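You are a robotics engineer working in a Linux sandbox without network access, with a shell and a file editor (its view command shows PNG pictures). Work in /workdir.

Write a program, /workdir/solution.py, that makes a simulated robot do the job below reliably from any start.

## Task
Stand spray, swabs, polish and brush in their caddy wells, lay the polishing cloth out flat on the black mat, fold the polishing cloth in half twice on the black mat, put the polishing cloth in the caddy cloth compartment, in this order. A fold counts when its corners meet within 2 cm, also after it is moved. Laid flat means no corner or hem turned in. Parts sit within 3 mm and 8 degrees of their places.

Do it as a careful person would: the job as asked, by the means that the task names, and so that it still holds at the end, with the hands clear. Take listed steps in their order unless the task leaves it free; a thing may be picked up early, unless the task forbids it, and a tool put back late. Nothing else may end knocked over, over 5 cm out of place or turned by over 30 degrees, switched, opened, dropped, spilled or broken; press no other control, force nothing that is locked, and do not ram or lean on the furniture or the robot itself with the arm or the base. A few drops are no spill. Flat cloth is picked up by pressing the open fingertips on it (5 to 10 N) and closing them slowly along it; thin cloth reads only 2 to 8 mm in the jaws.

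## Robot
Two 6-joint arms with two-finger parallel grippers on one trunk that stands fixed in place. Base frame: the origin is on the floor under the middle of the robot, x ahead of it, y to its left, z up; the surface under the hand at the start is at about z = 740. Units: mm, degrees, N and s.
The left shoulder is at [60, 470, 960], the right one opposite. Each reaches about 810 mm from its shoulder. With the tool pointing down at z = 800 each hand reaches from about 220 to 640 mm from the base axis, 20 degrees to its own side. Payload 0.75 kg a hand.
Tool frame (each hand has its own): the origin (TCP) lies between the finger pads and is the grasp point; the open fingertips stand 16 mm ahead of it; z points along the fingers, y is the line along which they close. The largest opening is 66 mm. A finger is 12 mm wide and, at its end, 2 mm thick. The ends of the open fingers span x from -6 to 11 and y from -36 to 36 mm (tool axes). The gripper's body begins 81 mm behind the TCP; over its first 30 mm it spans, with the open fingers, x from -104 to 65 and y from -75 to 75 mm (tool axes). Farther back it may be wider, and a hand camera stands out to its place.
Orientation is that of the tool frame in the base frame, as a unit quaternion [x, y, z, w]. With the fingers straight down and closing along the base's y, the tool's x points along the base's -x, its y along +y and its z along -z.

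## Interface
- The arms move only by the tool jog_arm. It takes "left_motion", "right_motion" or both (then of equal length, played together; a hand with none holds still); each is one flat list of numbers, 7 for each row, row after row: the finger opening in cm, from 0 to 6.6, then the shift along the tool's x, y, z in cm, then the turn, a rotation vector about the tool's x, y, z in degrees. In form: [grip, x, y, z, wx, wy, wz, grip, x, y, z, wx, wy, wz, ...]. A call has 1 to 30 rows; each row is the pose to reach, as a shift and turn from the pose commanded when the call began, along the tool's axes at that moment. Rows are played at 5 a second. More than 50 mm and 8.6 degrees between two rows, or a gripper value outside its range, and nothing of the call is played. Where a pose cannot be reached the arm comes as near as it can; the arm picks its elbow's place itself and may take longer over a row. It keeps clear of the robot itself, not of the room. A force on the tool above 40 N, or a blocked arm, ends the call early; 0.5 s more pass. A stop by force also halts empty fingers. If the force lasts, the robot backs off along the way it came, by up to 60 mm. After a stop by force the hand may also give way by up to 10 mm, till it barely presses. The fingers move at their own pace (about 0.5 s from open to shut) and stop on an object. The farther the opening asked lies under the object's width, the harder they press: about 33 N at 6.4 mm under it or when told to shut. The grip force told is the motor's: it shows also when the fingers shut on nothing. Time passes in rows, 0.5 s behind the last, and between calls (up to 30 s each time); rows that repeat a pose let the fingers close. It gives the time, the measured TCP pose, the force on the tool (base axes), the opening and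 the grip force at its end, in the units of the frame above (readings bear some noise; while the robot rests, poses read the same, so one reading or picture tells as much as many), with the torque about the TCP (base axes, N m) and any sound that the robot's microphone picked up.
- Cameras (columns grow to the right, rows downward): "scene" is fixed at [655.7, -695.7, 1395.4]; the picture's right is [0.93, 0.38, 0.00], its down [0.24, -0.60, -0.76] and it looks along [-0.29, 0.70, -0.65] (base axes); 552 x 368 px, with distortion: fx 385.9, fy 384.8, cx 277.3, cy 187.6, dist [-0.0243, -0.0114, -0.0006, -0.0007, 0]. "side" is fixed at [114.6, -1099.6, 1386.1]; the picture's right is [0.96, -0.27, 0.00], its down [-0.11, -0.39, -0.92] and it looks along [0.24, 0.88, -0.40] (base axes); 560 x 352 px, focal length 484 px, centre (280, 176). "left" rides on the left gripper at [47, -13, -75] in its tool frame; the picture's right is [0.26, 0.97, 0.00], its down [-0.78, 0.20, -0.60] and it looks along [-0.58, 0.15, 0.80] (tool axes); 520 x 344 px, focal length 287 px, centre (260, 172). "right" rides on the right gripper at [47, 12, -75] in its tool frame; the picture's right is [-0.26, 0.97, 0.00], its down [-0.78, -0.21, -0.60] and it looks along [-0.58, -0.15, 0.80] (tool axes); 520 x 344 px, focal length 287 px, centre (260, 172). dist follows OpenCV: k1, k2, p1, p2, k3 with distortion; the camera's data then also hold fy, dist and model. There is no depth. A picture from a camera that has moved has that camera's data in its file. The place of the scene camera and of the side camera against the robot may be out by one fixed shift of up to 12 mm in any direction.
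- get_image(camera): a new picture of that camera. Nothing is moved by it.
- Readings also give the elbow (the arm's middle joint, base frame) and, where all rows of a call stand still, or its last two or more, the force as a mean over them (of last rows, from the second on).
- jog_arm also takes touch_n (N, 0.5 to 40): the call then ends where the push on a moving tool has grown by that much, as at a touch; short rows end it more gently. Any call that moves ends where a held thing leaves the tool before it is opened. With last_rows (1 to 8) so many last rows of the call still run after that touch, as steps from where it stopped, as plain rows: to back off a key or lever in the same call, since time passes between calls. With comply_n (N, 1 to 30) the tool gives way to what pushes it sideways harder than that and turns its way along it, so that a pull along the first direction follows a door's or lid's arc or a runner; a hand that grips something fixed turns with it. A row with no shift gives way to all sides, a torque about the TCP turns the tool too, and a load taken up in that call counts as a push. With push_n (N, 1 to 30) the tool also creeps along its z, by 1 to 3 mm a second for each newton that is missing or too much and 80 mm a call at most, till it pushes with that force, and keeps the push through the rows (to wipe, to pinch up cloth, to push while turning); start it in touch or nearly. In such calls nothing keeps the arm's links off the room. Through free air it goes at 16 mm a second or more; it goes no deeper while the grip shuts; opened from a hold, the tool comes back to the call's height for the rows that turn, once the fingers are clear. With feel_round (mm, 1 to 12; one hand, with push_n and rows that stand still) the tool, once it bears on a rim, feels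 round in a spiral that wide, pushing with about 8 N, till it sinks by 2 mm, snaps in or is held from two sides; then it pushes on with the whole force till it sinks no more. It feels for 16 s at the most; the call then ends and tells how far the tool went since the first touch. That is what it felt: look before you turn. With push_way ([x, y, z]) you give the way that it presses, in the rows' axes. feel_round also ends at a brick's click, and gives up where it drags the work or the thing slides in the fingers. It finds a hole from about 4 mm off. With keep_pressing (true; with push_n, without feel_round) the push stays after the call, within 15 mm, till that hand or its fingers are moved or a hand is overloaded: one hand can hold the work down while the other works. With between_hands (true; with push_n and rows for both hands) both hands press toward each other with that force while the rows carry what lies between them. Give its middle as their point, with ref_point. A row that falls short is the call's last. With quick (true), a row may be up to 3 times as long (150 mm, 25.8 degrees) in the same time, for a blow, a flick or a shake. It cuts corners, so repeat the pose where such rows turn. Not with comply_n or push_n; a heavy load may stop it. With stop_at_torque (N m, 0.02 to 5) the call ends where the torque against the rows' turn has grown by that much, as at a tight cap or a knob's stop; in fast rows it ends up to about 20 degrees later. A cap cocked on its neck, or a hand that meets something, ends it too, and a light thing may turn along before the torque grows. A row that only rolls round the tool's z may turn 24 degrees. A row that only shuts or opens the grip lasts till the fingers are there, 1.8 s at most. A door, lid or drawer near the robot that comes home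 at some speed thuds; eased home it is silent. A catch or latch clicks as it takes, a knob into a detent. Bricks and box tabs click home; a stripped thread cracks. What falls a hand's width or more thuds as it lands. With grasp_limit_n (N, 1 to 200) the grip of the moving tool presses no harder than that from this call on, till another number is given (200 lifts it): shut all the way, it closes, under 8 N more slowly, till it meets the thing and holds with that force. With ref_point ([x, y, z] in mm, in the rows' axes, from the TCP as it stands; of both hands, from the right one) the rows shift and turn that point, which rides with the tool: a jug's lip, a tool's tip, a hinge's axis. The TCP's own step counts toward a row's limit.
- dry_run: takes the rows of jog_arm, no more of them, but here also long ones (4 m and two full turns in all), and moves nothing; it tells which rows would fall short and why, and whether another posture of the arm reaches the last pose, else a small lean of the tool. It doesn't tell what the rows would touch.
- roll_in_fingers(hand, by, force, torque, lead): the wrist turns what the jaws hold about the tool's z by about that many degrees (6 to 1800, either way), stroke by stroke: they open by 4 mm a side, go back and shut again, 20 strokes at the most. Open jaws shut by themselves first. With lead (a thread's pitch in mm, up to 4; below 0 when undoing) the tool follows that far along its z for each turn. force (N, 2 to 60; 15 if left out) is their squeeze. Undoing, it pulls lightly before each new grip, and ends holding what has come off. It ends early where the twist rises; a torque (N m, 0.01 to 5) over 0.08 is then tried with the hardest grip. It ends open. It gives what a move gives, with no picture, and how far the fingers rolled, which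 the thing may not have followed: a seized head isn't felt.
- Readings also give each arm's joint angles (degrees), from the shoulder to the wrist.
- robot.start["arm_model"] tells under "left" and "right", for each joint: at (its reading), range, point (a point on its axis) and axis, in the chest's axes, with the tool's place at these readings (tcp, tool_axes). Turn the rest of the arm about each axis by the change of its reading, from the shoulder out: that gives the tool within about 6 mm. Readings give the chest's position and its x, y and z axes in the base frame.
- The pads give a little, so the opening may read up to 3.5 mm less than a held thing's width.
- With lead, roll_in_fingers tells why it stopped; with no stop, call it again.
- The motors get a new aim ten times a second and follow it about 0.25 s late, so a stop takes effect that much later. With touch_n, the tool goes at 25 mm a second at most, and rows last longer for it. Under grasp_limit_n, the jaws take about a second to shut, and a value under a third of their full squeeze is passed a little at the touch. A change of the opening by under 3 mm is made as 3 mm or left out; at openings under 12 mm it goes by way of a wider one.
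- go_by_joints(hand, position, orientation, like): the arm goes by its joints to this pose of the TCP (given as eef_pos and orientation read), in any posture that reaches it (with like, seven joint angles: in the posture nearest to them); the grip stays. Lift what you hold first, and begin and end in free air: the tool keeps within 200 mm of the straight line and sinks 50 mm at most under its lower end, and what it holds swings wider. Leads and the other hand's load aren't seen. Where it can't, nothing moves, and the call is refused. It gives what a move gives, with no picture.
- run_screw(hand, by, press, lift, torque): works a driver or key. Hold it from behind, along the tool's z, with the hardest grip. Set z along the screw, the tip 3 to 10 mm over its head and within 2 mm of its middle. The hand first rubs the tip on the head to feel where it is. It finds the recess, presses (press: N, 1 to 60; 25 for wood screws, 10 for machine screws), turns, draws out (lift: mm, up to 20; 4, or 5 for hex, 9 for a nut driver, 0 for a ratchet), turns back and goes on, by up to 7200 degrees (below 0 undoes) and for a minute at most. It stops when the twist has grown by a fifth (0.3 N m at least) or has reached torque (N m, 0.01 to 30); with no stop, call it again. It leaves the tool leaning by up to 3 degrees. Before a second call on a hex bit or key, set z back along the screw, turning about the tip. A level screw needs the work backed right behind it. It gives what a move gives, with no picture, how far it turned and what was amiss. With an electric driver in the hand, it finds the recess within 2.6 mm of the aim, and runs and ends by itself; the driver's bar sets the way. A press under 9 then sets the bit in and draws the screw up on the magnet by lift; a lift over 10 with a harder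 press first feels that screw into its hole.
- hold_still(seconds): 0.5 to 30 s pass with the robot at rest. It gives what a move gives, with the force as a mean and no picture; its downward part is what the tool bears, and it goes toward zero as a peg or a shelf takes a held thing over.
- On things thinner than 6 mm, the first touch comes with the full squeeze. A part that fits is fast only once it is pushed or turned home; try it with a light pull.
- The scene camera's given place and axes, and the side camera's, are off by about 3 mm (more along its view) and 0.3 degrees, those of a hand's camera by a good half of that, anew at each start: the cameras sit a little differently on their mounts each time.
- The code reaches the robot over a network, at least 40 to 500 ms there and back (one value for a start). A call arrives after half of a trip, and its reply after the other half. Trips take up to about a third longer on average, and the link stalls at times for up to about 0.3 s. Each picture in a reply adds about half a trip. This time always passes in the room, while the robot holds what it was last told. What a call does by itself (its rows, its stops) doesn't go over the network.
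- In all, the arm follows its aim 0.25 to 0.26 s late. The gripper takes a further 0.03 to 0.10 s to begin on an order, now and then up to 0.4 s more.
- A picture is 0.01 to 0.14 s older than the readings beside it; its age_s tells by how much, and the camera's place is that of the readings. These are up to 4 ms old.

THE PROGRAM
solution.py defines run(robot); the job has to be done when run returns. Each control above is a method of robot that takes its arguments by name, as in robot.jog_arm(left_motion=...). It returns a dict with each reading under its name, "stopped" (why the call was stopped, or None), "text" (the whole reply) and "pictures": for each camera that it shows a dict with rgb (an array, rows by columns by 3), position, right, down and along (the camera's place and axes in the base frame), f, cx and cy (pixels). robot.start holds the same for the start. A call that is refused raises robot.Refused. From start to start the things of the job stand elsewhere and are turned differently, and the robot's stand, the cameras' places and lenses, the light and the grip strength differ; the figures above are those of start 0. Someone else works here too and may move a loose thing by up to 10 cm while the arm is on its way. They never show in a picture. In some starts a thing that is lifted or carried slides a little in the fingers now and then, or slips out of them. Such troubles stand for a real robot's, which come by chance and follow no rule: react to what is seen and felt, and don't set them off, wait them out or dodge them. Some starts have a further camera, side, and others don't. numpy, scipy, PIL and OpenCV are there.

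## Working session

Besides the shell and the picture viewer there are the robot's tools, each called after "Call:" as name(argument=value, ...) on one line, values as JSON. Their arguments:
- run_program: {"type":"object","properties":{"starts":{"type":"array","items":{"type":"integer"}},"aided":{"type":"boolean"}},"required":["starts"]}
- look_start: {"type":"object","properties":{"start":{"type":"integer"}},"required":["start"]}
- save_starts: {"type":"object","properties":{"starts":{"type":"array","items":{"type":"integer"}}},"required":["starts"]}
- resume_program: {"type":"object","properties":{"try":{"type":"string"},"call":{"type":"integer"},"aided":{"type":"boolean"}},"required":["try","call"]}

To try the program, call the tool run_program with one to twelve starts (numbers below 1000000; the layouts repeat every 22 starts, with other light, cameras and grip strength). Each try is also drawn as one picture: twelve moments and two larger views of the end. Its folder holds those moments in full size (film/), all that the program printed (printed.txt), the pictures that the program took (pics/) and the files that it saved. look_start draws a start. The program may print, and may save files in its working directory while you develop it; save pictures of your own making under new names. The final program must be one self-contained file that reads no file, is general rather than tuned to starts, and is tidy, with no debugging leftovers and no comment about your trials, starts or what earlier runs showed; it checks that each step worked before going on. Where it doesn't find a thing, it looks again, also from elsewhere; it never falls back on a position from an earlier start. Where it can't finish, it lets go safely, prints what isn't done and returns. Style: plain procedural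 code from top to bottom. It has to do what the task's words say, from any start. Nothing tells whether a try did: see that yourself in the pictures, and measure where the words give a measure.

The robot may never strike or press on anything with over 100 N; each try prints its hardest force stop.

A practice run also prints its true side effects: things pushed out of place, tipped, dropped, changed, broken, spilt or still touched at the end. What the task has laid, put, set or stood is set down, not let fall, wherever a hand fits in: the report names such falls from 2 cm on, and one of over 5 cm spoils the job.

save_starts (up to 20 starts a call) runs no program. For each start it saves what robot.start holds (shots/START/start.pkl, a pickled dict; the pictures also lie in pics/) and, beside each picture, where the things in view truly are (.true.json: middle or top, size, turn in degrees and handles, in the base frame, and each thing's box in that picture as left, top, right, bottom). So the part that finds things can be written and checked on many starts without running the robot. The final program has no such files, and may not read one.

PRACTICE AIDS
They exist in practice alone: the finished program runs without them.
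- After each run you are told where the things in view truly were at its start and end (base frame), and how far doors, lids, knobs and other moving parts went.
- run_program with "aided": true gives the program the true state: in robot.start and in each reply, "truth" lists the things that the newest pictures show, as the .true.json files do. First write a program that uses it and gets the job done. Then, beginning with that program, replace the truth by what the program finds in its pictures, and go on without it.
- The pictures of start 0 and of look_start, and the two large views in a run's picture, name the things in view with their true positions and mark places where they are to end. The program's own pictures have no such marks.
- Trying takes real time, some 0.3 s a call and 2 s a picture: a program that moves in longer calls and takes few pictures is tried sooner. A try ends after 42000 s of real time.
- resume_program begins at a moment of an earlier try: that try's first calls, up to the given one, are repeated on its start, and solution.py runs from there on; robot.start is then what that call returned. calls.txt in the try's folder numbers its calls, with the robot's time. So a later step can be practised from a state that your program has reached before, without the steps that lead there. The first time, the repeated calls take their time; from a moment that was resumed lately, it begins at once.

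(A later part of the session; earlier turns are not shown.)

```bash
cd /workdir && cat src/c_hands.py && cat dev/cx.py && cat dev/e9.py && cat dev/tail.py
```

```text
# ---------------------------------------------------------------- handling cloth

# balls that enclose a hand: middle in the tool's frame, and radius
HAND_BALLS = np.array([(-80, 0, -112, 34), (0, -40, -95, 34), (0, 40, -95, 34), (45, 0, -85, 24),
                       (0, 0, -150, 45), (0, 0, -200, 45), (0, 0, -40, 30)], float)


def hand_gap(first, second):
    """The free room between two hands at these poses."""
    a, b = (p + HAND_BALLS[:, :3] @ axes.T for p, axes in (first, second))
    return (norm(a[:, None] - b) - HAND_BALLS[:, 3] - HAND_BALLS[:, 3:]).min()


def tip_pose(point, yaw, lean):
    """The tool pose whose lowest fingertip edge is at this point."""
    axes = tool_axes(yaw, lean)
    return point - TIP * axes[:, 2] - np.interp(lean, [-0.15, 0.15], [-6, 9]) * axes[:, 0], axes


def least_lean(hand, point, yaw, rises=(0, 60)):
    """The smallest lean with which a hand reaches a point and the places above it, or None."""
    for lean in np.radians(sorted(range(-36, 57, 4), key=abs)):
        if all(reachable(hand, *tip_pose(point + rise * UP, yaw, lean)) for rise in rises):
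            return lean
    return None


def air_pose(hand, point, yaw, least=0.0):
    """The most upright pose that holds the fingertips at a point in the air."""
    for lean in np.arange(least, 1.3, 0.03):
        axes = leaning(hand, point, yaw, lean)
        if reachable(hand, point - TIP * axes[:, 2], axes):
            return point - TIP * axes[:, 2], axes
    return None


def lower(goals, step=7.0):
    """Takes the hands straight down to their (position, axes) while working off the sideways error."""
    drop = max(pose(hand)[0][2] - goal[0][2] for hand, goal in goals.items())
    for rise in np.linspace(drop, 0, int(max(drop, 0) / step) + 2)[1:]:
        for hand in goals:
            rebase(hand, 0.7, 0.4)
        move({hand: [(p + rise * UP, axes)] for hand, (p, axes) in goals.items()}, 5 * step + 10)


def press(hand, widths=(), force=7.0):
    """Presses the fingertips down, then takes them through these openings."""
    p, axes = aim(hand)
    return play({hand: [(p, axes, width) for width in [S.opening[hand]] * 10 + list(widths)]},
                push_n=force, push_way=[float(v) for v in -S.command[hand][1][2]])


def hover(grips, opening, height=5.0):
    """Brings the open fingertips close above the cloth at each (xy, yaw, lean)."""
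    goals = {hand: tip_pose(at(xy, TABLE + height), yaw, lean) for hand, (xy, yaw, lean) in grips.items()}
    move({hand: [(at(aim(hand)[0], max(aim(hand)[0][2], TABLE + 130)), aim(hand)[1]),
                 air_pose(hand, at(grips[hand][0], TABLE + 115), grips[hand][1]), (p + 35 * UP, axes)]
          for hand, (p, axes) in goals.items()}, openings={hand: opening for hand in grips})
    lower(goals)
    return goals


def rise(goals, height, speed=40.0):
    """Lifts pressing hands off the table, to this height above their (position, axes)."""
    move({hand: [(aim(hand)[0] + height * UP, aim(hand)[1])] for hand in goals}, speed)
    for hand in goals:
        rebase(hand, 0.8, 0.3)
    move({hand: [(p + height * UP, axes)] for hand, (p, axes) in goals.items()}, speed)


def shut_on_cloth(hand, force):
    for _ in range(3):
        S.opening[hand] = grip_width(hand)
        stopped = press(hand, [*np.arange(grip_width(hand) - 4.5, 3, -4.5), 0, 0], force)
        dbg("shut", hand, grip_width(hand), stopped)
        if not stopped and grip_width(hand) < 5:
            break
        if not stopped:
            set_grip(hand, 20, 2)


def pinch(grips, opening=36.0, force=7.0, height=5.0):
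    """Presses the open fingertips on the cloth at each (xy, yaw, lean) and closes them along it."""
    goals = hover(grips, opening, height)
    for hand in grips:
        shut_on_cloth(hand, force)
    rise(goals, 28)
    dbg("pinched", {hand: (grip_width(hand), pose(hand)[0] - goals[hand][0]) for hand in grips})
    return all(grip_width(hand) > 0.7 for hand in grips)


def drag(grips, shifts, force=5.0):
    """Presses the shut fingertips on the cloth at each (xy, yaw, lean) and draws it along the table."""
    goals = hover(grips, 0.0)
    for hand in grips:
        press(hand, force=force)
    goals = {hand: (p + at(shifts[hand], 0), axes) for hand, (p, axes) in goals.items()}
    move({hand: [(aim(hand)[0] + at(shifts[hand], 0), aim(hand)[1])] for hand in grips}, 30)
    rise(goals, 28, 20)


def let_go(grips, first=0.0, opening=44.0, force=6.0, height=4.0):
    """Sets the fingertips down at each (xy, yaw, lean), spreads the pinched cloth, and lifts them."""
    goals = {hand: tip_pose(at(xy, TABLE + height), yaw, lean) for hand, (xy, yaw, lean) in grips.items()}
    lower(goals)
    for hand in grips:
        if first:
            set_grip(hand, first, 2)
        if force:
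            press(hand, np.linspace(max(first, 12), opening, 8), force)
        else:
            set_grip(hand, opening)
    rise(goals, 50, 80)

import os
START=int(os.getcwd().split('start')[-1].split('_')[0]) if 'start' in os.getcwd() else 0
def corners(tag=''):
    snap('scene'); t=truth('polishing'); dbg('CLOTH',tag, tcloth()); return np.array(t['own_corners'])[:,:2]
def mism(tag):
    c=corners(tag); dbg('MISMATCH',tag,'0-3',c[0]-c[3],'1-2',c[1]-c[2],'0-1',c[0]-c[1],'3-2',c[3]-c[2]); return c
def see(k=None):
    c=corners(); cl=see_cloth(c.mean(0)); cs=find_corners(cl); out=[]
    for i in k or []:
        n=min(cs,key=lambda q:norm(q.point-c[i]))
        out.append((n.point,n.bisector) if norm(n.point-c[i])<15 else (c[i],heading(cl.middle-c[i])))
    return out or c
def show(c,hand='right',d=330,yaw=None):
    snap_at(hand,at(c,TABLE),d,yaw,0.3); park(hand)
def best_grip(hand,xy,yaws):
    opts=[(abs(l)+0.1*abs(wrap(y-heading(xy-SHOULDER[hand][:2]))),(xy,y,l)) for y in yaws for l in [least_lean(hand,at(xy,TABLE),y)] if l is not None]
    if not opts: raise Unfinished('reach')
    return min(opts,key=lambda o:o[0])[1]
def plan(hand,c,b,end,bf,V):
    opts=[]; o1=heading(end-SHOULDER[hand][:2]); turn=wrap(bf-b)
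    for sg in (1,-1):
        close=b+sg*np.pi/4; xy=c+V['inset']*direction(close)+V['across']*direction(b-sg*np.pi/4); o0=heading(xy-SHOULDER[hand][:2])
        kind='A' if abs(np.sin(close+turn))>0.7 else 'B'
        for yaw in (close+np.pi/2,close-np.pi/2):
            rel=wrap(yaw-o0); l=least_lean(hand,at(xy,TABLE),yaw)
            if l is not None and abs(rel+turn-(o1-o0))<2.6:
                opts.append((abs(l)+0.1*abs(rel)+0.7*(kind!=V['kind']),(xy,o0+rel,l),turn,to_frame(np.r_[c,-turn],xy),kind))
    return opts
def plan2(A,B,el,er):
    best=None
    for a in A:
        for b in B:
            g=min(hand_gap(tip_pose(at(a[1][0],TABLE),*a[1][1:]),tip_pose(at(b[1][0],TABLE),*b[1][1:])),hand_gap(tip_pose(at(el+a[3],TABLE),a[1][1]+a[2],0),tip_pose(at(er+b[3],TABLE),b[1][1]+b[2],0)))
            c=a[0]+b[0]+0.1*max(20-g,0)
            if best is None or c<best[0]: best=(c,a[1:],b[1:])
    return best[1:]
def M(x,y): return from_frame(frame('mat'),(x,y))
def near_x(): return max(-205,242-frame('mat')[0])
def flatten(V):
    (c3,b3),(c2,b2)=see([3,2]); a=frame('mat')[2]; cy=8; xn=near_x()+25
    if norm(c3-SHOULDER['left'][:2])>600:
        xy=c3+V['inset']*direction(b3+np.pi/4)+V['across']*direction(b3-np.pi/4); g=best_grip('right',xy,[b3-np.pi/4,b3+3*np.pi/4])
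        pinch({'right':g},V['open']); to=M(xn+50,cy+115); turn=wrap(-0.9-b3)*0.7
        to=SHOULDER['right'][:2]+unit(to-SHOULDER['right'][:2])*min(norm(to-SHOULDER['right'][:2]),560)
        move({'right':[air_pose('right',at(xy+(to-xy)*s,TABLE+25),g[1]+turn*s) for s in (0.3,0.6,1)]},100)
        let_go({'right':best_grip('right',to,[g[1]+turn])},**V['rel']); park('right')
        (c3,b3),(c2,b2)=see([3,2])
    el,er=M(xn,cy+150),M(xn,cy-150)
    (gl,tl,ol,kl),(gr,tr,orr,kr)=plan2(plan('left',c3,b3,el,a-np.pi/4,V),plan('right',c2,b2,er,a+np.pi/4,V),el,er)
    dbg('grips',gl,kl,gr,kr)
    if not pinch({'left':gl,'right':gr},V['open']): raise Unfinished('pinch')
    yl,yr=gl[1]+tl,gr[1]+tr; hl,hr=[150-abs(to_frame(np.r_[0,0,a],o)[1])-(k=='A')*V['open']/2-2 for o,k in ((ol,kl),(orr,kr))]
    def both(x,z,lean=0.15): return {'left':[air_pose('left',at(M(x,cy+hl),TABLE+z),yl,lean)],'right':[air_pose('right',at(M(x,cy-hr),TABLE+z),yr,lean)]}
    mid0=(gl[0]+gr[0])/2; e0=heading(gr[0]-gl[0]); d0=min(norm(gr[0]-gl[0]),hl+hr); path={h:[] for h in HANDS}
    for s,z in ((0,90),(0.25,180),(0.5,250),(0.75,290),(1,310)):
        mid=mid0+(M(xn+210,cy)-mid0)*s; e=direction(e0+wrap(a-np.pi/2-e0)*s)*(d0+(hl+hr-8-d0)*s)/2
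        path['left'].append(air_pose('left',at(mid-e,TABLE+z),gl[1]+tl*s,0.15)); path['right'].append(air_pose('right',at(mid+e,TABLE+z),gr[1]+tr*s,0.15))
    move(path,130)
    for h in HANDS: rebase(h,0.6,0.3)
    move(both(xn+340,290),130); S.robot.hold_still(seconds=1); corners('hang'); dbg('span',norm(pose('left')[0]-pose('right')[0]),hl+hr)
    for x,z in ((200,145),(80,35)):
        for h in HANDS: rebase(h,0.5,0.3)
        move(both(xn+x,z),120)
    move(both(xn+15,25,0),60); corners('laid')
    g={'left':best_grip('left',M(xn+25,cy+hl),[yl]),'right':best_grip('right',M(xn+25,cy-hr),[yr])}
    let_go(g,**V['rel']); park(*HANDS)
def smooth(V):
    c=see(); u=direction(frame('mat')[2]); e=unit(c[0]-c[1]); u=np.array([e[1],-e[0]]); mid=(c[0]+c[1])/2-(300+V['pull'])*u
    t={'left':mid+151*e,'right':mid-151*e}; k={'left':3,'right':2}; a=heading(u)
    g={h:best_grip(h,c[k[h]]+V['tip']*(u-s*e),[a,a+0.3,a-0.3]) for h,s in (('left',1),('right',-1))}
    dbg('drag',{h:t[h]-c[k[h]] for h in HANDS})
    drag(g,{h:t[h]-c[k[h]] for h in HANDS},V['dragf']); park(*HANDS); corners('smoothed')
def fold1(V):
    c=see(); checkpoint('flat')
    u=unit(c[0]+c[1]-c[2]-c[3]); v=np.array([-u[1],u[0]]); a=heading(u); am=frame('mat')[2]
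    src={'left':(c[0]+c[3])/2-V['in1']*v,'right':(c[1]+c[2])/2+V['in1']*v}
    g={h:best_grip(h,src[h],[a+s*np.pi/2]) for h,s in (('left',1),('right',-1))}
    if not pinch(g,V['open1']): raise Unfinished('pinch')
    corners('pinched1')
    half=norm(src['left']-src['right'])/2+V['taut']/2; mid=(src['left']+src['right'])/2; cy=0; xs=near_x()+35
    yaw={'left':np.pi/2,'right':-np.pi/2}
    def both(xy,z,a=am,lean=0.1): return {h:[air_pose(h,at(xy+s*half*direction(a+np.pi/2),TABLE+z),yaw[h]+a,lean)] for h,s in (('left',1),('right',-1))}
    move(both(mid,170,a),80)
    for h in HANDS: rebase(h,0.6,0.3)
    move(both(M(xs+200,cy),160),80); S.robot.hold_still(seconds=1); mism('hang'); dbg('span',norm(pose('left')[0]-pose('right')[0]),2*half)
    move(both(M(xs+60,cy),25),80); move(both(M(xs,cy),18,am,0),50)
    g={h:best_grip(h,M(xs,cy+s*half),[yaw[h]+am]) for h,s in (('left',1),('right',-1))}
    let_go(g,opening=24,force=0,height=5); park(*HANDS); c=mism('fold1')
    for h,k in (('left',0),('right',1)):
        set_grip(h,OPEN); look_at(h,c[k],200,am); look_at(h,c[k],200,am+(0.9 if h=='right' else -0.9)); look_at(h,c.mean(0)-[70,0],380,None); park(h)
    checkpoint('fold1')
def look_at(h,xy,d,yaw,row=0.25): return calibrate(snap_at(h,at(xy,TABLE),d,yaw,row))
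def fold2(V):
    c=corners(); l,r=(c[0]+c[3])/2,(c[1]+c[2])/2; w=unit(l-r); u=np.array([w[1],-w[0]]); xy=(l+r)/2-(147-V['at2'])*u; am=frame('mat')[2]
    g=best_grip('right',xy,[heading(u)]); ok=pinch({'right':g},V['open2'],V['force2'],7); corners('pinched2')
    if not ok: raise Unfinished('pinch2')
    go('right',*air_pose('right',at(xy,TABLE+185),g[1]),speed=70); S.robot.hold_still(seconds=1); mism('hang')
    end=np.array([max(300,frame('mat')[0]-195),min(0,frame('mat')[1]+105)-(75-V['at2'])]); u=direction(am); yaw=am+np.pi/2
    go('right',*air_pose('right',at(end+190*u,TABLE+185),yaw),speed=70); rebase('right',0.6,0.3); S.robot.hold_still(seconds=1)
    move({'right':[air_pose('right',at(end+180*u,TABLE+150),yaw),air_pose('right',at(end+50*u,TABLE+30),yaw),air_pose('right',at(end,TABLE+22),yaw)]},70)
    let_go({'right':best_grip('right',end,[yaw])},opening=24,force=0,height=9)
    park('right'); c=mism('fold2'); checkpoint('fold2',end=end)
    return end+[0,75-V['at2']]
def carry(V,end):
    am=frame('mat')[2]; u=direction(am); v=direction(am+np.pi/2); set_grip('right',OPEN)
    views=[look_at('right',end+75*u,300,None),look_at('right',end+150*u+75*v,190,am+0.5)]; park('right')
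    views+=[look_at('left',end+75*u,300,None),look_at('left',end+150*u+75*v,190,am-0.9)]
    travel('left',*tip_pose(at(end+165*v,TABLE+60),am-np.pi/2,0.45),TABLE+170); snap('left')
    cl=map_cloth(views,TABLE+6); e=to_frame(np.r_[end,am],cl.edge); ym=(e[:,1].min()+e[:,1].max())/2; sx=e[abs(e[:,1]-ym)<15,0].min(); dbg('spine',sx,ym,e.min(0),e.max(0))
    off,opening,along,force=V['carry']; xy=end+(sx+off)*u+ym*v
    g=best_grip('left',xy,[am if along else am-np.pi/2])
    if force: ok=pinch({'left':g},opening,force,10)
    else:
        goals=hover({'left':g},opening,6); play({'left':[(*aim('left'),w) for w in [*np.arange(opening,3,-6),0,0]]}); rise(goals,28); dbg('pinched',{'left':(grip_width('left'),0)}); ok=grip_width('left')>0.7
    mism('pinched3')
    if not ok: raise Unfinished('pinch3')
    ac=frame('caddy')[2]; yaw=g[1]+ac-am
    def C(x,z): return air_pose('left',at(from_frame(frame('caddy'),COMPARTMENT+[x,0]),TABLE+z),yaw)
    go('left',*air_pose('left',at(xy,TABLE+205),g[1]),speed=70); rebase('left',0.6,0.3); mism('hang')
    go('left',*C(85,205),speed=90); rebase('left',0.6,0.3); S.robot.hold_still(seconds=1)
    move({'left':[C(80,140),C(-25,45),C(-66,36)]},60); lower({'left':C(-66,22)}); set_grip('left',22); go('left',*C(-66,90),speed=60); set_grip('left',OPEN)
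    look_at('left',from_frame(frame('caddy'),COMPARTMENT),260,ac); park('left'); mism('end')
STARTS=[0,1,2,3,5,9,11,12,16,17,19,20]
def run(robot):
    begin(robot); k=STARTS.index(START)
    V=dict(pull=[5,20][k%2],tip=[10,15][k//6],dragf=[3,6][k//2%2],in1=[20,36][k//3%2],open1=[30,40][k%2],taut=[-6,4][k//2%2],at2=[35,55,75][k%3],open2=[52,64][k//3%2],force2=5,
           carry=[(12,44,0,4),(12,44,0,0),(22,64,0,4),(10,50,1,5)][k%4])
    dbg('variant',V); V.update(kind='B',inset=32,across=18,open=36,rel=dict(first=16,opening=56,force=6))
    park(*HANDS); find_mat(); find_caddy()
    for n in BOTTLES: stand_bottle(n)
    park('left'); checkpoint('bottles')
    flatten(V)
    corners('released')
    if truth('polishing')['lies_open']<0.75: see(); return
    smooth(V); fold1(V); carry(V,fold2(V))

# ================= development harness
import pickle as _pickle, traceback as _tb, time as _time
np.set_printoptions(precision=1, suppress=True, linewidth=220)
_LOG = []; _OUT = []
def dbg(*a):
    s = f"[{len(_LOG)} t{S.reading['time_s']:.0f}] " + " ".join(f"{x:.2f}" if isinstance(x, (float, np.floating)) else str(x) for x in a)
    _OUT.append(s)
    if getattr(S, 'echo', False): print(s)
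def truth(name):
    for t in getattr(S, 'truth', []):
        if t['name'].startswith(name): return t
def tcloth():
    t = truth('polishing')
    return (np.array(t['own_corners']).astype(int).tolist(), t['lies_open'], t['top_z']) if t else None
TRUE = {'spray': 'spray', 'swabs': 'swab', 'polish': 'polish b', 'brush': 'lens'}
def checkpoint(name, **extra):
    dbg('CHECKPOINT', name); _pickle.dump(({k: v for k, v in vars(S).items() if k not in ('robot', 'views')}, extra), open(f'cp_{name}.pkl', 'wb'))
def restore(robot, path):
    st, extra = _pickle.load(open('/workdir/runs/' + path, 'rb')); vars(S).update(st); S.robot = robot; return extra
class _Proxy:
    def __init__(self, robot):
        self._r = robot; self.start = robot.start; self.Refused = robot.Refused
        S.truth = robot.start.get('truth', [])
    def __getattr__(self, name):
        def call(**kw):
            r = getattr(self._r, name)(**kw)
            if 'truth' in r: S.truth = r['truth']
            slim = dict(r); slim['pictures'] = {k: {a: b for a, b in p.items() if a != 'rgb'} for k, p in r.get('pictures', {}).items()}
            if name != 'dry_run':
                _LOG.append((name, kw, slim))
                extra = [l for l in r.get('text', '').split('\n') if l and not l.startswith(('left_', 'right_', 'chest', 'time_s', 'taken', 'stops so far', 'stopped in', 'left joints', 'right joints'))]
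                if extra or r.get('stopped'): dbg('   REPLY', r.get('stopped'), extra)
            return r
        return call
_run = run
def run(robot):
    t0 = _time.time()
    try: _run(_Proxy(robot))
    except Exception:
        _OUT.append(_tb.format_exc()); print(_tb.format_exc()[-60:])
    finally:
        _OUT.append(f'real {_time.time() - t0:.0f}')
        _pickle.dump((robot.start, _LOG, {k: v for k, v in vars(S).items() if k not in ('robot', 'views')}), open('log.pkl', 'wb')); open('dbg.txt', 'w').write('\n'.join(_OUT) + '\n')
```

```bash
cd /workdir && cat src/b_bottles.py && cat src/c_see.py
```

```text
# ---------------------------------------------------------------- finding the bottles

# body and cap: radius, lowest and highest point of the cylinder; hold: height of the grasp point
BOTTLES = {
    "spray": SimpleNamespace(body=(16.0, 3, 73), cap=(6.0, 92, 102), colours=("white", "blue"), hold=64),
    "swabs": SimpleNamespace(body=(13.0, 3, 70), cap=(13.5, 72, 82), colours=("green", "white"), hold=62),
    "polish": SimpleNamespace(body=(12.0, 3, 55), cap=(7.5, 63, 74), colours=("yellow", "black"), hold=52),
    "brush": SimpleNamespace(body=(8.8, 3, 55), cap=(7.7, 66, 80), colours=("red", "black"), hold=52),
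}
# the mix of red, green and blue in which each colour stands out from table, mat and caddy
INK = {"white": (0, 0, 1), "blue": (-1, 0, 1), "green": (-1, 1, 0), "yellow": (0, 1, -1), "red": (1, -1, 0),
       "black": (0, -1, 0)}


def colour_map(view, colour):
    """How much each pixel has this colour, from 0 to 1."""
    r, g, b = np.moveaxis(view.rgb / view.light[..., None], -1, 0)
    if colour == "blue":
        return ramp(b - g, 0.22, 0.38) * ramp(b - r, 0.35, 0.55)
    if colour == "green":
        return ramp(g - np.maximum(r, b), 0.25, 0.5)
    if colour == "yellow":
        return ramp(g - b, 0.44, 0.62) * ramp(-np.abs(r - g - 0.3), -0.4, -0.28)
    if colour == "red":
        return ramp(r - g, 0.42, 0.7) * ramp(b - g, -0.5, -0.38)
    if colour == "black":
        return ramp(-view.light, -160, -125) * ramp(-view.colourful, -0.5, -0.33)
    return ramp(view.light, 125, 160) * ramp(-view.colourful, -0.38, -0.25)


def bottle_evidence(view, name, feet, axis):
    """For each foot: how well the picture shows this bottle there, and how much of it is in sight."""
    bottle = BOTTLES[name]
    body, cap = (colour_map(view, colour) for colour in bottle.colours)
    if name == "spray":
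        body = np.maximum(body, cap)
    height = (view.p - feet) @ axis
    towards = view.p - feet - height[:, None] * axis
    distance, towards = norm(towards), unit(towards)
    side = np.cross(axis, towards)

    def share(image, places, hiding):
        h, t, s = np.array(places, float).T[..., None]
        pixels = project(view, feet + h[..., None] * axis + t[..., None] * towards + s[..., None] * side)
        seen = sample(view.free, pixels, 0)
        for radius, low, top in hiding:
            for level in np.linspace(low, top, 4):
                way = (level - h) / (height - h)
                seen = seen * ((way < 0) | (np.hypot(t + way * (distance - t), s * (1 - way)) > radius + 1))
        return (sample(image, pixels) * seen).sum(0) / np.maximum(seen.sum(0), 1), seen.mean(0)

    radius, _, top = bottle.body
    heights = np.linspace(18, top - 4, 6)
    inner, seen = share(body, [(h, t * radius, s * radius) for h in heights
                               for t, s in ((0.7, -0.6), (0.9, 0), (0.7, 0.6))], [bottle.cap])
    outer, _ = share(body, [(h, 0, s * (radius + 5)) for h in heights for s in (-1, 1)]
                     + [(0, radius + 6, 0), (0, radius + 12, 0)], [bottle.body, bottle.cap])
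    radius, _, top = bottle.cap
    crown, cap_seen = share(cap, [(top - 2, *(radius * 0.6 * direction(a))) for a in range(6)], [])
    return np.sqrt(np.maximum(inner - outer, 0) * (0.05 + 0.95 * crown)), seen * cap_seen


def search_bottle(views, name, centre=(450, 150), half=(290, 470), lying=False):
    """The best score, foot and axis for a bottle standing or lying in an area of the table."""
    radius, _, top = BOTTLES[name].body
    middles = at(table_grid(centre, half, 3.0).reshape(-1, 2), TABLE + (radius if lying else top / 2))
    coloured = sum(sample(colour_map(view, colour), project(view, middles), 0) for view in views
                   for colour in BOTTLES[name].colours if colour != "black")
    x, y = to_frame(frame("mat"), middles).T
    middles = middles[(coloured > 0.4) & (x > -280) & (y < 560)]
    axes = at(direction(np.radians(np.arange(0, 360, 10))).T, 0) if lying else UP[None]
    best = (0.0, None, None)
    for axis in axes if len(middles) else []:
        feet = middles - axis * top / 2
        fits, seen = np.moveaxis([bottle_evidence(view, name, feet, axis) for view in views], 1, 0)
        score = (fits * seen).sum(0) / (seen.sum(0) + 0.2)
        if score.max() > best[0]:
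            best = (score.max(), feet[score.argmax()], axis)
    dbg("search", name, lying, *best)
    return best


def bottle_outline(name, foot, axis, eye):
    """Points on the silhouette of body and cap as seen from eye, the way along it and the way into it."""
    towards = eye - foot - ((eye - foot) @ axis) * axis
    distance, towards = norm(towards), unit(towards)
    side = np.cross(axis, towards)
    rows = []
    for (radius, low, top), end in ((BOTTLES[name].body, 1), (BOTTLES[name].cap, -1)):
        angle = np.arccos(min(radius / distance, 0.95))
        for sign in (-1, 1):
            outward = np.cos(angle) * towards + sign * np.sin(angle) * side
            rows += [(foot + h * axis + radius * outward, axis, -outward) for h in np.linspace(low + 2, top - 2, 10 + 5 * end)]
        for angle in np.linspace(-1.1, 1.1, 13):
            outward = end * (np.cos(angle) * towards + np.sin(angle) * side)
            rim = foot + (1.5 if end > 0 else top - 0.3) * axis + (radius - 0.2) * outward
            rows.append((rim, np.cross(axis, outward), -outward))
    return np.moveaxis(np.array(rows), 1, 0)


def fit_bottle(view, name, foot, axis, shifts, turns, spans=(6, 4, 2.5)):
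    """Fits a bottle's silhouette. The rows of shifts and turns span one sigma of its freedom.

    The turns are about the grasp point. Returns foot, axis and the share of the outline that fits.
    """
    freedom = np.array([np.r_[v, 0, 0, 0] for v in shifts] + [np.r_[0, 0, 0, v] for v in turns])
    hold = BOTTLES[name].hold
    body, cap = (view.rgb @ INK[colour] for colour in BOTTLES[name].colours)

    def placed(v):
        change = v @ freedom
        turned = rot(change[3:]) @ axis
        return foot + change[:3] + hold * (axis - turned), turned

    x = np.zeros(len(freedom))
    for span in spans:
        points, tangents, inward = bottle_outline(name, *placed(x), view.p)
        pixels = project(view, points)
        normals = unit((project(view, points + tangents) - pixels)[:, ::-1] * [-1, 1])
        normals *= np.sign(((project(view, points + inward) - pixels) * normals).sum(1))[:, None]
        offsets = np.arange(-span - 3, span + 3.1, 0.5)
        lines = pixels[:, None] + normals[:, None] * offsets[:, None]
        free = sample(view.free, lines) > 0.99
        profiles = np.r_[sample(body, lines[:43]), sample(cap, lines[43:])]
        found, shift = strongest_step(profiles, free[:, :-12] & free[:, 12:], offsets, 10)
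        edges = pixels + normals * shift[:, None]

        def residual(v):
            return ((project(view, bottle_outline(name, *placed(v), view.p)[0]) - edges) * normals).sum(1)[found]

        x, _ = robust_fit(residual, x, np.zeros(len(x)), np.eye(len(x)), span / 2, span / 3)
    return (*placed(x), (np.abs(residual(x)) < 1.5).sum() / max(free[:, 6:-6].all(1).sum(), 20))


def sight_bottle(view, name, reach=130):
    """Updates a standing bottle's place from one picture; tells whether it was seen."""
    score, *found = search_bottle([view], name, S.bottles[name][0][:2], (reach, reach))
    if score > 0.4:
        foot, axis, quality = fit_bottle(view, name, *found, 3 * np.eye(3)[:2], [])
        dbg("sight", name, foot, quality, truth(TRUE[name]) and truth(TRUE[name])["centre"])
        S.bottles[name] = (foot, axis) if quality > 0.4 else found
    return score > 0.4


def survey():
    """Looks over the table until every bottle that is not in its well has been seen."""
    names = [name for name in BOTTLES if name not in S.filled]
    views = []
    for x, yaw in ((320, 0.0), (450, -0.5), (290, -1.2), (580, None)):
        views += [calibrate(snap_at("left", at((x, y), TABLE + 30), 340, yaw, 0.36)) for y in range(420, -90, -100)]
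        best = {name: search_bottle(views, name) for name in names}
        for name in names:
            if best[name][0] < 0.55:
                best[name] = max(best[name], search_bottle(views, name, lying=True), key=lambda option: option[0])
            S.bottles[name] = best[name][1:] if best[name][0] > 0.25 else None
        if min(option[0] for option in best.values()) > 0.5:
            return


# ---------------------------------------------------------------- standing the bottles in their wells

def well_rim(name):
    return at(from_frame(frame("caddy"), WELLS[name][:2]), CADDY_TOP)


def other_bottles(name):
    """Place, radius and top of every other bottle."""
    return [(place[0][:2], BOTTLES[other].body[0], place[0][2] + BOTTLES[other].cap[2] * place[1][2])
            for other, place in S.bottles.items() if other != name and place]


def grasp_axes(name, point):
    """The most upright reachable tool axes that keep the open fingers away from the other bottles."""
    outward = heading(point - SHOULDER["left"])
    best = (-np.inf, None)
    for turn in np.radians(np.arange(-75, 76, 7.5)):
        for lean in np.radians(np.arange(0, 41, 4)):
            axes = tool_axes(outward + turn, lean)
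            if all(reachable("left", point + rise * UP, axes) for rise in (0, 50, 110)):
                room = 25.0
                for xy, radius, top in other_bottles(name):
                    x, y = np.abs(to_frame(np.r_[point[:2], outward + turn], xy))
                    spread = BOTTLES[name].body[0] + 16 + 0.45 * max(top + TIP - point[2], 0)
                    room = min(room, norm(np.maximum([x - 18, y - spread], 0)) - radius)
                best = max(best, (room - 4 * abs(turn) - 60 * lean, axes), key=lambda option: option[0])
                break
    return best[1]


def creep(hand, goal, axes, step=4.0, free=True):
    """Goes straight down in short steps while working off the sideways error.

    Unless the way is known to be free, it ends where the hand no longer follows; tells whether it arrived.
    """
    height = pose(hand)[0][2]
    while height > goal[2] + 0.01:
        height = max(height - step, goal[2])
        lag = pose(hand)[0][2] - aim(hand)[0][2]
        rebase(hand, np.array([0.7, 0.7, 0.7 * free]), 0.3 * free)
        if go(hand, at(goal, height), axes, speed=5 * step + 5) or (not free and lag > 7):
            return False
    return abs(pose(hand)[0][2] - goal[2]) < 4


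def pick_standing(name):
    """Takes a standing bottle; returns its foot and axis in the tool's frame, or None."""
    bottle = BOTTLES[name]
    opening = min(2 * bottle.body[0] + 26, OPEN)
    for _ in range(4):
        foot = S.bottles[name][0]
        point = foot + bottle.hold * UP
        axes = grasp_axes(name, point)
        if axes is None:
            return None
        above = max([TABLE + bottle.cap[2]] + [top for xy, _, top in other_bottles(name) if norm(xy - foot[:2]) < 110])
        back = -35 * direction(heading(-axes[:, 0]))
        travel("left", at(point[:2] + back, above + 45), axes, TABLE + 150, opening=OPEN)
        if not sight_bottle(look("left"), name):
            return None
        if norm(S.bottles[name][0] - foot) > 20:
            continue
        foot = S.bottles[name][0]
        go("left", at(foot, above + 30), axes, 120, opening)
        settle({"left": (at(foot, above + 30), axes)}, 2.5, 2)
        if not sight_bottle(look("left"), name, 24) or norm(S.bottles[name][0] - foot) > 8:
            continue
        point = S.bottles[name][0] + bottle.hold * UP
        if go("left", point + 16 * UP, axes, 70):
            go("left", at(point, above + 45))
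            continue
        creep("left", point, axes, 8)
        settle({"left": (point, axes)}, 1.8, 2)
        set_grip("left", 2 * bottle.body[0] + 6, 2)
        set_grip("left", 0, 4)
        p, axes = pose("left")
        dbg("grip", name, grip_width("left"), p - point, S.reading["left_finger_force"])
        if holding(name):
            in_tool = axes.T @ (S.bottles[name][0] - p)
            return in_tool - [0, (in_tool + bottle.hold * axes[2])[1], 0], axes[2]
        set_grip("left", opening)
        go("left", at(point, above + 45))
    return None


def holding(name):
    return -6 < grip_width("left") - 2 * BOTTLES[name].body[0] < 3


def carry_route(name, start, end):
    """A short way for a bottle's foot that stays low and clear of the other bottles."""
    best = (np.inf, None, None)
    for via in [(start + end) / 2] + list(table_grid((start + end) / 2, (150, 150), 30).reshape(-1, 2)):
        route = np.r_[np.linspace(start, via, 20), np.linspace(via, end, 20)]
        height = CADDY_TOP + 32
        for xy, radius, top in other_bottles(name):
            if norm(route - xy).min() < min(radius + 44, norm(start - xy) - 1, norm(end - xy) - 1):
                height = max(height, top + 28)
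        cost = norm(via - start) + norm(end - via) + 5 * height + 1000 * (not 220 < norm(via - SHOULDER["left"][:2]) < 570)
        best = min(best, (cost, via, height), key=lambda option: option[0])
    return best[1:]


def upright_axes(held, yaw):
    """Tool axes that hold the bottle upright, with the fingers closing across the heading yaw."""
    up = held[1]
    across = unit(np.array([0.0, 1.0, 0.0]) - up[1] * up)
    return rz(yaw) @ np.array([np.cross(across, up), across, up])


def measure_held(name, held):
    """Looks at the bottle in the hand and at the caddy; returns the bottle's foot and axis in the tool's frame."""
    view = look("left")
    p, axes = pose("left")
    fits = []
    for slide, swing in [(0, 0)] + [(slide, swing) for slide in (0, 7, 14, 21) for swing in (0, -0.15, 0.15)]:
        turn = ry(swing)
        fits.append(fit_bottle(view, name, p + axes @ turn @ (held[0] - slide * held[1]), axes @ turn @ held[1],
                               axes.T * [[3], [1.5], [3]], axes.T[:2] * [[0.015], [0.04]], (10, 6, 4, 2.5)))
        if fits[0][2] > 0.7:
            break
    foot, axis, quality = max(fits, key=lambda fit: fit[2])
    dbg("held", name, axes.T @ (foot - p), axes.T @ axis * 57, quality, len(fits), view.hits, "off", foot - well_rim(name), truth(TRUE[name]))
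    return (axes.T @ (foot - p), axes.T @ axis) if quality > 0.5 else held


def insert(name, held):
    """Carries the held bottle to its well and stands it in; tells whether it went home."""
    p, axes = pose("left")
    start = (p + axes @ held[0])[:2]
    via, height = carry_route(name, start, well_rim(name)[:2])
    yaw = frame("caddy")[2]
    first, last = aim("left")[1], upright_axes(held, yaw)
    middle = rot(rotvec(last @ first.T) / 2) @ first
    for xy, turned in ((start, first), (via, middle), (well_rim(name), last)):
        go("left", at(xy, height + 6) - turned @ held[0], turned, 130)
        if not holding(name):
            return False
        rebase("left", 0.5, 0.3)
    for _ in range(3):
        for gap in (30, 12, 3):
            axes = upright_axes(held, yaw)
            goal = well_rim(name) + gap * UP - axes @ held[0]
            if pose("left")[0][2] > goal[2] + 24:
                go("left", goal + 14 * UP, axes, 70)
            creep("left", goal, axes, 6 if gap > 10 else 3)
            held = measure_held(name, held)
        goal = well_rim(name) - axes @ held[0]
        if not creep("left", goal - 14 * UP, axes, 3, free=False):
            dbg("blocked", pose("left")[0] - goal, S.reading["left_wrist_force"])
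            feel = {"feel_round": 4} if pose("left")[0][2] > goal[2] - 5 else {}
            play({"left": [(*aim("left"), 0)] * 8}, push_n=7, push_way=[float(v) for v in -axes[2]], **feel)
            rebase("left")
        dbg("sunk", pose("left")[0] - goal, S.reading["left_wrist_force"])
        loosen("caddy", 1.5, 0.01)
        if pose("left")[0][2] < goal[2] - 8:
            creep("left", at(pose("left")[0], goal[2] - 30), axes, 4, free=False)
            dbg("home", pose("left")[0] - goal, S.reading["left_wrist_force"], truth(TRUE[name]))
            return True
        go("left", goal + 30 * UP, axes, 70)
    return False


def seated(name):
    """Looks whether the bottle stands on the floor of its well."""
    seat = at(well_rim(name), CADDY_FLOOR)
    view = calibrate(snap_at("left", seat + 40 * UP, 230, frame("caddy")[2] - 0.9, row=-0.15))
    foot, _, quality = fit_bottle(view, name, seat, UP, np.diag([0.7, 0.7, 5.0]), [])
    shown = bottle_evidence(view, name, seat[None], UP)[0][0]
    dbg("seated", name, foot - seat, quality, shown, truth(TRUE[name]), truth("disc") and truth("disc")["centre"])
    return shown > 0.12 and quality > 0.33 and foot[2] < seat[2] + 4


def stand_bottle(name):
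    for _ in range(6):
        if not S.bottles.get(name):
            survey()
        held = S.bottles[name] and S.bottles[name][1][2] > 0.5 and pick_standing(name)
        home = held and insert(name, held)
        if held and holding(name) and not home:
            raise Unfinished(name)
        rebase("left", np.array([0.7, 0.7, 0.5]))
        go("left", aim("left")[0], opening=2 * BOTTLES[name].body[0] + 22)
        go("left", at(aim("left")[0], TABLE + 170), speed=120)
        set_grip("left", OPEN, 2)
        if held and seated(name):
            S.filled.add(name)
            S.bottles[name] = (at(well_rim(name), CADDY_FLOOR), UP)
            return
        dbg("RETRY", name, held, home, truth(TRUE[name]))
        S.bottles[name] = None
    raise Unfinished(name)


# ---------------------------------------------------------------- seeing the cloth

SIDE = 300.0
CELL = 1.5


def cloth_colour(view):
    r, g, b = np.moveaxis(view.rgb / view.light[..., None], -1, 0)
    return ramp(b - r, 0.12, 0.42) * ramp(b - g, -0.05, 0.05) * ramp(g - r, 0.03, 0.13)


def cloth_layers(views, xy, z):
    """For each view, how cloth-coloured these points look; nan where it does not see them."""
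    layers = []
    for view in views:
        pixels = project(view, at(xy, z))
        layers.append(np.where(sample(view.free, pixels) > 0.99, sample(cloth_colour(view), pixels), np.nan))
    return np.array(layers)


def map_cloth(views, z=TABLE + 1):
    """The outline of what all views show as cloth at this height, or None."""
    grid = table_grid(frame("mat")[:2] + [20, 40], (380, 420), CELL)
    layers = cloth_layers(views, grid, z)
    shown = np.nan_to_num(np.fmin.reduce(layers)) > 0.5
    shown = cv2.morphologyEx(shown.astype(np.uint8), cv2.MORPH_OPEN, np.ones((3, 3), np.uint8))
    contours = cv2.findContours(shown, cv2.RETR_EXTERNAL, cv2.CHAIN_APPROX_NONE)[0]
    contour = max(contours, key=cv2.contourArea, default=None)
    if contour is None or cv2.contourArea(contour) * CELL ** 2 < 3000:
        return None
    edge = gaussian_filter1d(grid[contour[:, 0, 1], contour[:, 0, 0]], 1.2, axis=0, mode="wrap")
    if cv2.contourArea(edge.astype(np.float32), True) < 0:
        edge = edge[::-1]
    length = np.r_[0, np.cumsum(norm(np.diff(edge, axis=0)))]
    edge = np.stack([np.interp(np.arange(length[-1]), length, column) for column in edge.T], -1)
    inward = unit(np.roll(edge, -2, 0) - np.roll(edge, 2, 0))[:, ::-1] * [-1, 1]
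    edge -= CELL / 2 * inward
    moments = cv2.moments(edge.astype(np.float32))
    unseen = np.isnan(cloth_layers(views, edge - 5 * inward, z)).all(0)
    return SimpleNamespace(views=views, edge=edge, area=moments["m00"], unseen=edge[unseen],
                           middle=np.array([moments["m10"], moments["m01"]]) / moments["m00"])


def see_cloth(guess, spread=70.0):
    """Maps the cloth with both hands' cameras, and looks again where its outline leaves their sight."""
    views = []
    for _ in range(3):
        for hand in HANDS:
            across = direction(heading(guess - SHOULDER[hand][:2]) + np.pi / 2)
            for shift in (-spread, spread):
                views.append(calibrate(snap_at(hand, at(guess + shift * across, TABLE), 400, row=0.05)))
            park(hand)
        cloth = map_cloth(views)
        if cloth and len(cloth.unseen) < 8:
            return cloth
        guess, spread = (cloth.unseen.mean(0), spread) if cloth else (frame("mat")[:2], 2 * spread)
    return cloth


def fit_line(points):
    """A point on the line through these points, its direction from first to last, and their scatter."""
    middle = points.mean(0)
    _, sizes, axes = np.linalg.svd(points - middle, full_matrices=False)
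    return middle, axes[0] * np.sign(axes[0] @ (points[-1] - points[0])), sizes[1] / len(points) ** 0.5


def find_corners(cloth):
    """The points of the outline, each with how much it looks like one of the cloth's own corners."""
    edge, count = cloth.edge, len(cloth.edge)
    ahead, behind = unit(np.roll(edge, -18, 0) - edge), unit(edge - np.roll(edge, 18, 0))
    bend = np.arctan2(behind[:, 0] * ahead[:, 1] - behind[:, 1] * ahead[:, 0], (ahead * behind).sum(1))
    corners = []
    for i in np.flatnonzero((bend > 0.8) & (bend == maximum_filter1d(bend, 31, mode="wrap"))):
        (a, u, _), (b, v, _) = (fit_line(edge[(i + sign * np.arange(5, 26)) % count]) for sign in (1, -1))
        point = a + u * np.linalg.lstsq(np.c_[u, -v], b - a, rcond=None)[0][0]
        angle, bisector = np.arccos(np.clip(u @ v, -1, 1)), unit(u + v)
        point = point if norm(point - edge[i]) < 10 else edge[i]
        ring = table_grid((0, 0), (12, 12), 1.0).reshape(-1, 2)
        ring = ring[norm(ring) < 12]
        inside = unit(ring) @ bisector > np.cos(angle / 2)
        wrong = np.abs(cloth_layers(cloth.views, point + ring, TABLE + 1) - inside).mean(1)
        wrong = wrong[np.isfinite(wrong)]
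        corners.append(SimpleNamespace(index=i, point=point, bisector=heading(bisector), angle=angle,
                                       round=norm(point - edge[i]), wrong=wrong))
    return corners
```

```bash
cd /workdir && cat dev/sum8.py dev/lastpics.py dev/show.sh dev/build.sh dev/mock.py dev/replay.py; python3 dev/sum8.py 'runs/015*' | cut -c1-220 | head -120; nproc; free -g
```

```text
import sys,glob,re
for d in sorted(glob.glob(sys.argv[1]),key=lambda d:int(d.split('start')[-1])):
    t=open(d+'/dbg.txt').read().replace('array','').replace('np.float64','')
    print('==',d[5:],re.sub(r"['{} ]","",re.search(r'variant (.*)',t).group(1)) if 'variant' in t else '',t.strip().split('\n')[-1], 'RETRY' in t and 'RETRY' or '')
    out=[]
    for l in t.split('\n'):
        if 'pinched {' in l: out.append('P'+'/'.join(re.findall(r"': \(([\d.]+),",l)))
        if ' grips ' in l: out.append(''.join(re.findall(r' ([AB])\b',l)))
        m=re.search(r'CLOTH (released|flat|smoothed).*\], ([\d.]+), ([\d.]+)',l)
        if m: out.append(f'{m[1]} {m[2]} z{float(m[3])-740:.0f}')
        m=re.search(r'MISMATCH (fold\d|end) (.*)',l)
        if m:
            v=[[int(float(x)) for x in g.split()] for g in re.findall(r'\[([^\]]*)\]',m[2])]
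            out.append(f"{m[1]} "+' '.join(f'({a},{b})' for a,b in (v if abs(v[2][1])<200 else v[:2])))
        if 'REPLY' in l and 'sank and' not in l and 'first touch' not in l: out.append('!'+l.split('REPLY')[1][:60])
    print('   ',' | '.join(out))
"""lastpics.py out cols width 'runglob' marker offsets...: pictures of hand cameras after the dbg marker"""
import sys,glob,re,subprocess
out,cols,w,pat,marker=sys.argv[1:6]; idx=[int(a) for a in sys.argv[6:]]
sys.path.insert(0,'/workdir/dev'); from replay import load
import cv2,numpy as np
tiles=[]
for d in [d for p in pat.split(',') for d in sorted(glob.glob(p),key=lambda d:int(d.split('start')[-1].split('_')[0]))]:
    m=re.search(r'\[(\d+) t\d+\] '+marker,open(d+'/dbg.txt').read())
    if not m: continue
    n=int(m[1]); log=load(d)[1]
    after=[p['file'] for i,(_,_,r) in enumerate(log) for c,p in r['pictures'].items() if i>=n and c!='scene']
    before=[p['file'] for i,(_,_,r) in enumerate(log) for c,p in r['pictures'].items() if i<n and c!='scene']
    for k in idx:
        L=after if k>=0 else before
        if k>=len(L): continue
        im=cv2.imread(L[k]); im=cv2.resize(im,(int(w),int(w)*344//520),interpolation=cv2.INTER_AREA)
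        cv2.putText(im,d.split('start')[-1]+' '+L[k].split('/')[-1][:-4],(4,14),0,0.5,(0,0,255),1); tiles.append(im)
cols=int(cols); tiles+=[tiles[0]*0]*(-len(tiles)%cols)
cv2.imwrite(out,np.vstack([np.hstack(tiles[i:i+cols]) for i in range(0,len(tiles),cols)]))
#!/bin/bash
# show.sh run pattern-to-drop
sed -e "s/{'name'[^}]*'centre'/{/" -e "s/'size[^}]*'tilt'/tilt/" -e 's/array//g' $1/dbg.txt | grep -v "File\|\^\^\|^$\|^    " | grep -v "${2:-zzzz}" | cut -c1-${3:-170}
#!/bin/bash
# usage: build.sh files...   (dev build with harness)
cd /workdir; cat "$@" dev/tail.py > solution.py; python3 -m py_compile solution.py && date
"""offline kinematic check of solution.py: perfect arms, scripted vision"""
import pickle,json,sys,os,numpy as np
def setup(G,st):
    start=pickle.load(open(f'/workdir/shots/{st%22}/start.pkl','rb')); R=G['Rotation']
    T={}
    for c in ('scene','left','right'):
        t=json.load(open(f'/workdir/shots/{st%22}/pics/000_{c}.true.json'))
        for a in (t if isinstance(t,list) else t['things']): T[a['name']]=a
    class M:
        Refused=Exception
        def __init__(s):
            s.start=start; s.r=dict(start,stopped=None,pictures={}); s.P={h:(np.array(start[h+'_eef_pos']),R.from_quat(start[h+'_orientation']).as_matrix()) for h in G['HANDS']}; s.n=0; s.q={}; s.seen=set()
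        def jog_arm(s,**kw):
            s.n+=1; rows={h:np.reshape(kw[h+'_motion'],(-1,7)) for h in s.P if h+'_motion' in kw}; P0=dict(s.P); warn=set()
            for i in range(len(next(iter(rows.values())))):
                for h in rows:
                    r=rows[h][i]; p,a=P0[h]; p,a=p+a@r[1:4]*10,a@G['rot'](np.radians(r[4:]))
                    if np.linalg.norm(p-s.P[h][0])>50 or np.linalg.norm(G['rotvec'](a@s.P[h][1].T))>0.15: warn.add('step '+h)
                    s.P[h]=(p,a); q=np.degrees(G['inverse'](h,p,a)); d=np.linalg.norm(p-200*a[:,2]-G['SHOULDER'][h])
                    if d>600 or q[1]>69 or not 4<q[4]<125 or abs(q[5])>172 or (h in s.q and np.abs(q-s.q[h]).max()>40): warn.add(f'{h} d{d//20*20} q{(q//20*20).astype(int)}')
                    s.q[h]=q; qq=q*[-1,1,1,-1,1,-1] if h=='left' else q
                    s.r.update({h+'_eef_pos':list(p),h+'_orientation':list(R.from_matrix(a).as_quat()),h+'_joint angles':[qq[0],qq[1],0,*qq[2:]],h+'_grip_width':max(r[0]*10,2.0)})
                if G['hand_gap'](*s.P.values())<10: warn.add('hands close')
            s.r['time_s']+=0.2*(i+1)+0.5
            if warn and not warn<=s.seen: s.seen|=warn; print('  call',s.n,sorted(warn)[:3],[f.lineno for f in __import__('traceback').extract_stack()[:-1] if f.filename=='sol'])
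            return dict(s.r)
        def hold_still(s,**kw): return dict(s.r)
    return M(),T
"""exec-able helpers: load a run's log and replay a program against it"""
import pickle,glob,cv2,numpy as np,sys
class EndOfLog(BaseException): pass
def load(d):
    start,log,state=pickle.load(open(d+'/log.pkl','rb'))
    files=[f for f in sorted(glob.glob(d+'/pics/*.png'),key=lambda f:int(f.split('/')[-1].split('_')[0])) if not f.split('/')[-1].startswith('000')]
    n=sum(len(r['pictures']) for _,_,r in log); files=files[len(files)-n:]; k=0
    for name,kw,r in log:
        for c,p in r['pictures'].items():
            assert files[k].endswith(c+'.png'),(files[k],c); p['file']=files[k]; k+=1
    return start,log,state
def rgb(p):
    if 'rgb' not in p: p=dict(p,rgb=cv2.imread(p['file'])[...,::-1].copy())
    return p
class Replay:
    class Refused(Exception): pass
    def __init__(s,d,stop=None): s.start,s.log,s.state=load(d); s.i=0; s.stop=stop or len(s.log)
    def __getattr__(s,name):
        def call(**kw):
            if s.i>=s.stop: raise EndOfLog
            n,k,r=s.log[s.i]
            if n!=name or k.get('camera')!=kw.get('camera'): print('diverged at',s.i,n,name); raise EndOfLog
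            s.i+=1; return dict(r,pictures={c:rgb(p) for c,p in r['pictures'].items()})
        return call
def views_of(d,G,names=None,final=True):
    """yields (call number, view, reading, truth) using the run's final calibration"""
    start,log,state=load(d); S=G['S']; G['begin'](G['SimpleNamespace'](start=start))
    S.caddy_known=True
    for k in ('x','covariance','calibrated','balance'):
        if k in state: setattr(S,k,state[k])
    for i,(n,kw,r) in enumerate(log):
        if 'left_eef_pos' in r: S.reading=r
        for c,p in r['pictures'].items():
            if names is None or c in names: yield i+1,G['make_view'](c,rgb(p)),S.reading,{t['name']:t for t in r.get('truth',[])}
== 015_start0 pull:5,tip:10,dragf:3,in1:20,open1:30,taut:-6,at2:35,open2:52,force2:5,carry:(12,44,0,4) real 1687 
    P2.3 | BB | P2.5/2.1 | released 0.91 z21 | smoothed 0.95 z16 | P1.9/1.9 | fold1 (-9,17) (7,24) | P19.7 | fold2 (-10,16) (9,24) | P2.5 | end (-29,34) (-3,-17) (-4,121) (22,70)
== 015_start1 pull:20,tip:10,dragf:3,in1:20,open1:40,taut:-6,at2:55,open2:52,force2:5,carry:(12,44,0,0) real 266 
    
== 015_start2 pull:5,tip:10,dragf:6,in1:20,open1:30,taut:4,at2:75,open2:52,force2:5,carry:(22,64,0,4) real 1684 
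    P2.6 | BB | P2.6/2.6 | released 0.98 z9 | smoothed 0.99 z8 | P2.2/1.9 | fold1 (-11,26) (37,26) | P19.6 | fold2 (-10,16) (36,26) | ! None ['left hand out of reach, approached as far as the arm | ! None ['left hand out
== 015_start3 pull:20,tip:10,dragf:6,in1:36,open1:40,taut:4,at2:35,open2:64,force2:5,carry:(10,50,1,5) real 1803 
    P2.5 | BB | P2.5/2.5 | released 0.9 z19 | smoothed 0.94 z19 | ! stopped in row 18 (right hand): the held thing left the too | P1.8/2.0 | fold1 (-22,30) (31,46) | ! stopped in row 23 (right hand): the held thing left 
== 015_start5 pull:5,tip:10,dragf:3,in1:36,open1:30,taut:-6,at2:55,open2:64,force2:5,carry:(12,44,0,4) real 1670 
    P2.8 | BB | P2.5/2.1 | released 0.89 z18 | ! None ["right hand out of reach, approached as far as the ar | smoothed 0.97 z8 | P2.0/1.8 | fold1 (9,33) (39,27) | ! stopped in row 13 (right hand): the held thing left th
== 015_start9 pull:20,tip:10,dragf:3,in1:36,open1:40,taut:-6,at2:75,open2:64,force2:5,carry:(12,44,0,0) real 1914 
    P2.3 | BB | ! stopped in row 17 (left hand): the held thing left the tool | P2.0/2.3 | released 0.87 z26 | ! None ["right hand out of reach, approached as far as the ar | smoothed 0.88 z20 | P2.3/2.3 | fold1 (-4,-23)
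== 015_start11 pull:5,tip:15,dragf:6,in1:20,open1:30,taut:4,at2:35,open2:52,force2:5,carry:(22,64,0,4) real 1750 
    P2.5 | BB | P2.8/2.0 | released 0.87 z24 | smoothed 0.94 z16 | P2.0/2.0 | fold1 (7,0) (-6,5) | P19.5 | fold2 (5,0) (-4,5) | P3.0 | end (14,-12) (-9,-8) (43,62) (20,66)
== 015_start12 pull:20,tip:15,dragf:6,in1:20,open1:40,taut:4,at2:55,open2:52,force2:5,carry:(10,50,1,5) real 1838 
    P2.3 | BB | P2.0/2.5 | released 0.9 z22 | smoothed 0.94 z17 | P2.0/1.8 | fold1 (-12,19) (3,26) | P20.0 | fold2 (-14,13) (3,26)
== 015_start16 pull:5,tip:15,dragf:3,in1:20,open1:30,taut:-6,at2:75,open2:52,force2:5,carry:(12,44,0,4) real 1928 
    P2.4 | BB | P2.2/2.3 | released 0.93 z14 | smoothed 0.98 z6 | P2.1/2.2 | fold1 (5,18) (21,22) | P20.4 | fold2 (6,13) (26,19) | P2.8 | end (31,29) (34,23) (-24,102) (-21,96)
== 015_start17 pull:20,tip:15,dragf:3,in1:36,open1:40,taut:-6,at2:35,open2:64,force2:5,carry:(12,44,0,0) real 1794 
    P2.0 | BB | P2.5/2.6 | released 0.84 z15 | smoothed 0.88 z17 | P2.1/2.0 | fold1 (18,-38) (-55,11) | ! stopped in row 23 (right hand): the held thing left the too | P3.2 | fold2 (-32,-2) (33,-16) (-86,-36) (-21,-50) |
== 015_start19 pull:5,tip:15,dragf:6,in1:36,open1:30,taut:4,at2:55,open2:64,force2:5,carry:(22,64,0,4) real 946 
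    P2.5 | BB | P2.5/2.4 | released 0.71 z35
== 015_start20 pull:20,tip:15,dragf:6,in1:36,open1:40,taut:4,at2:75,open2:64,force2:5,carry:(10,50,1,5) real 664 
    P2.2 | BB | ! stopped in row 16 (left hand): the held thing left the tool | P2.9/0.0
2
               total        used        free      shared  buff/cache   available
Mem:               3           0           3           0           0           3
Swap:              0           0           0
```

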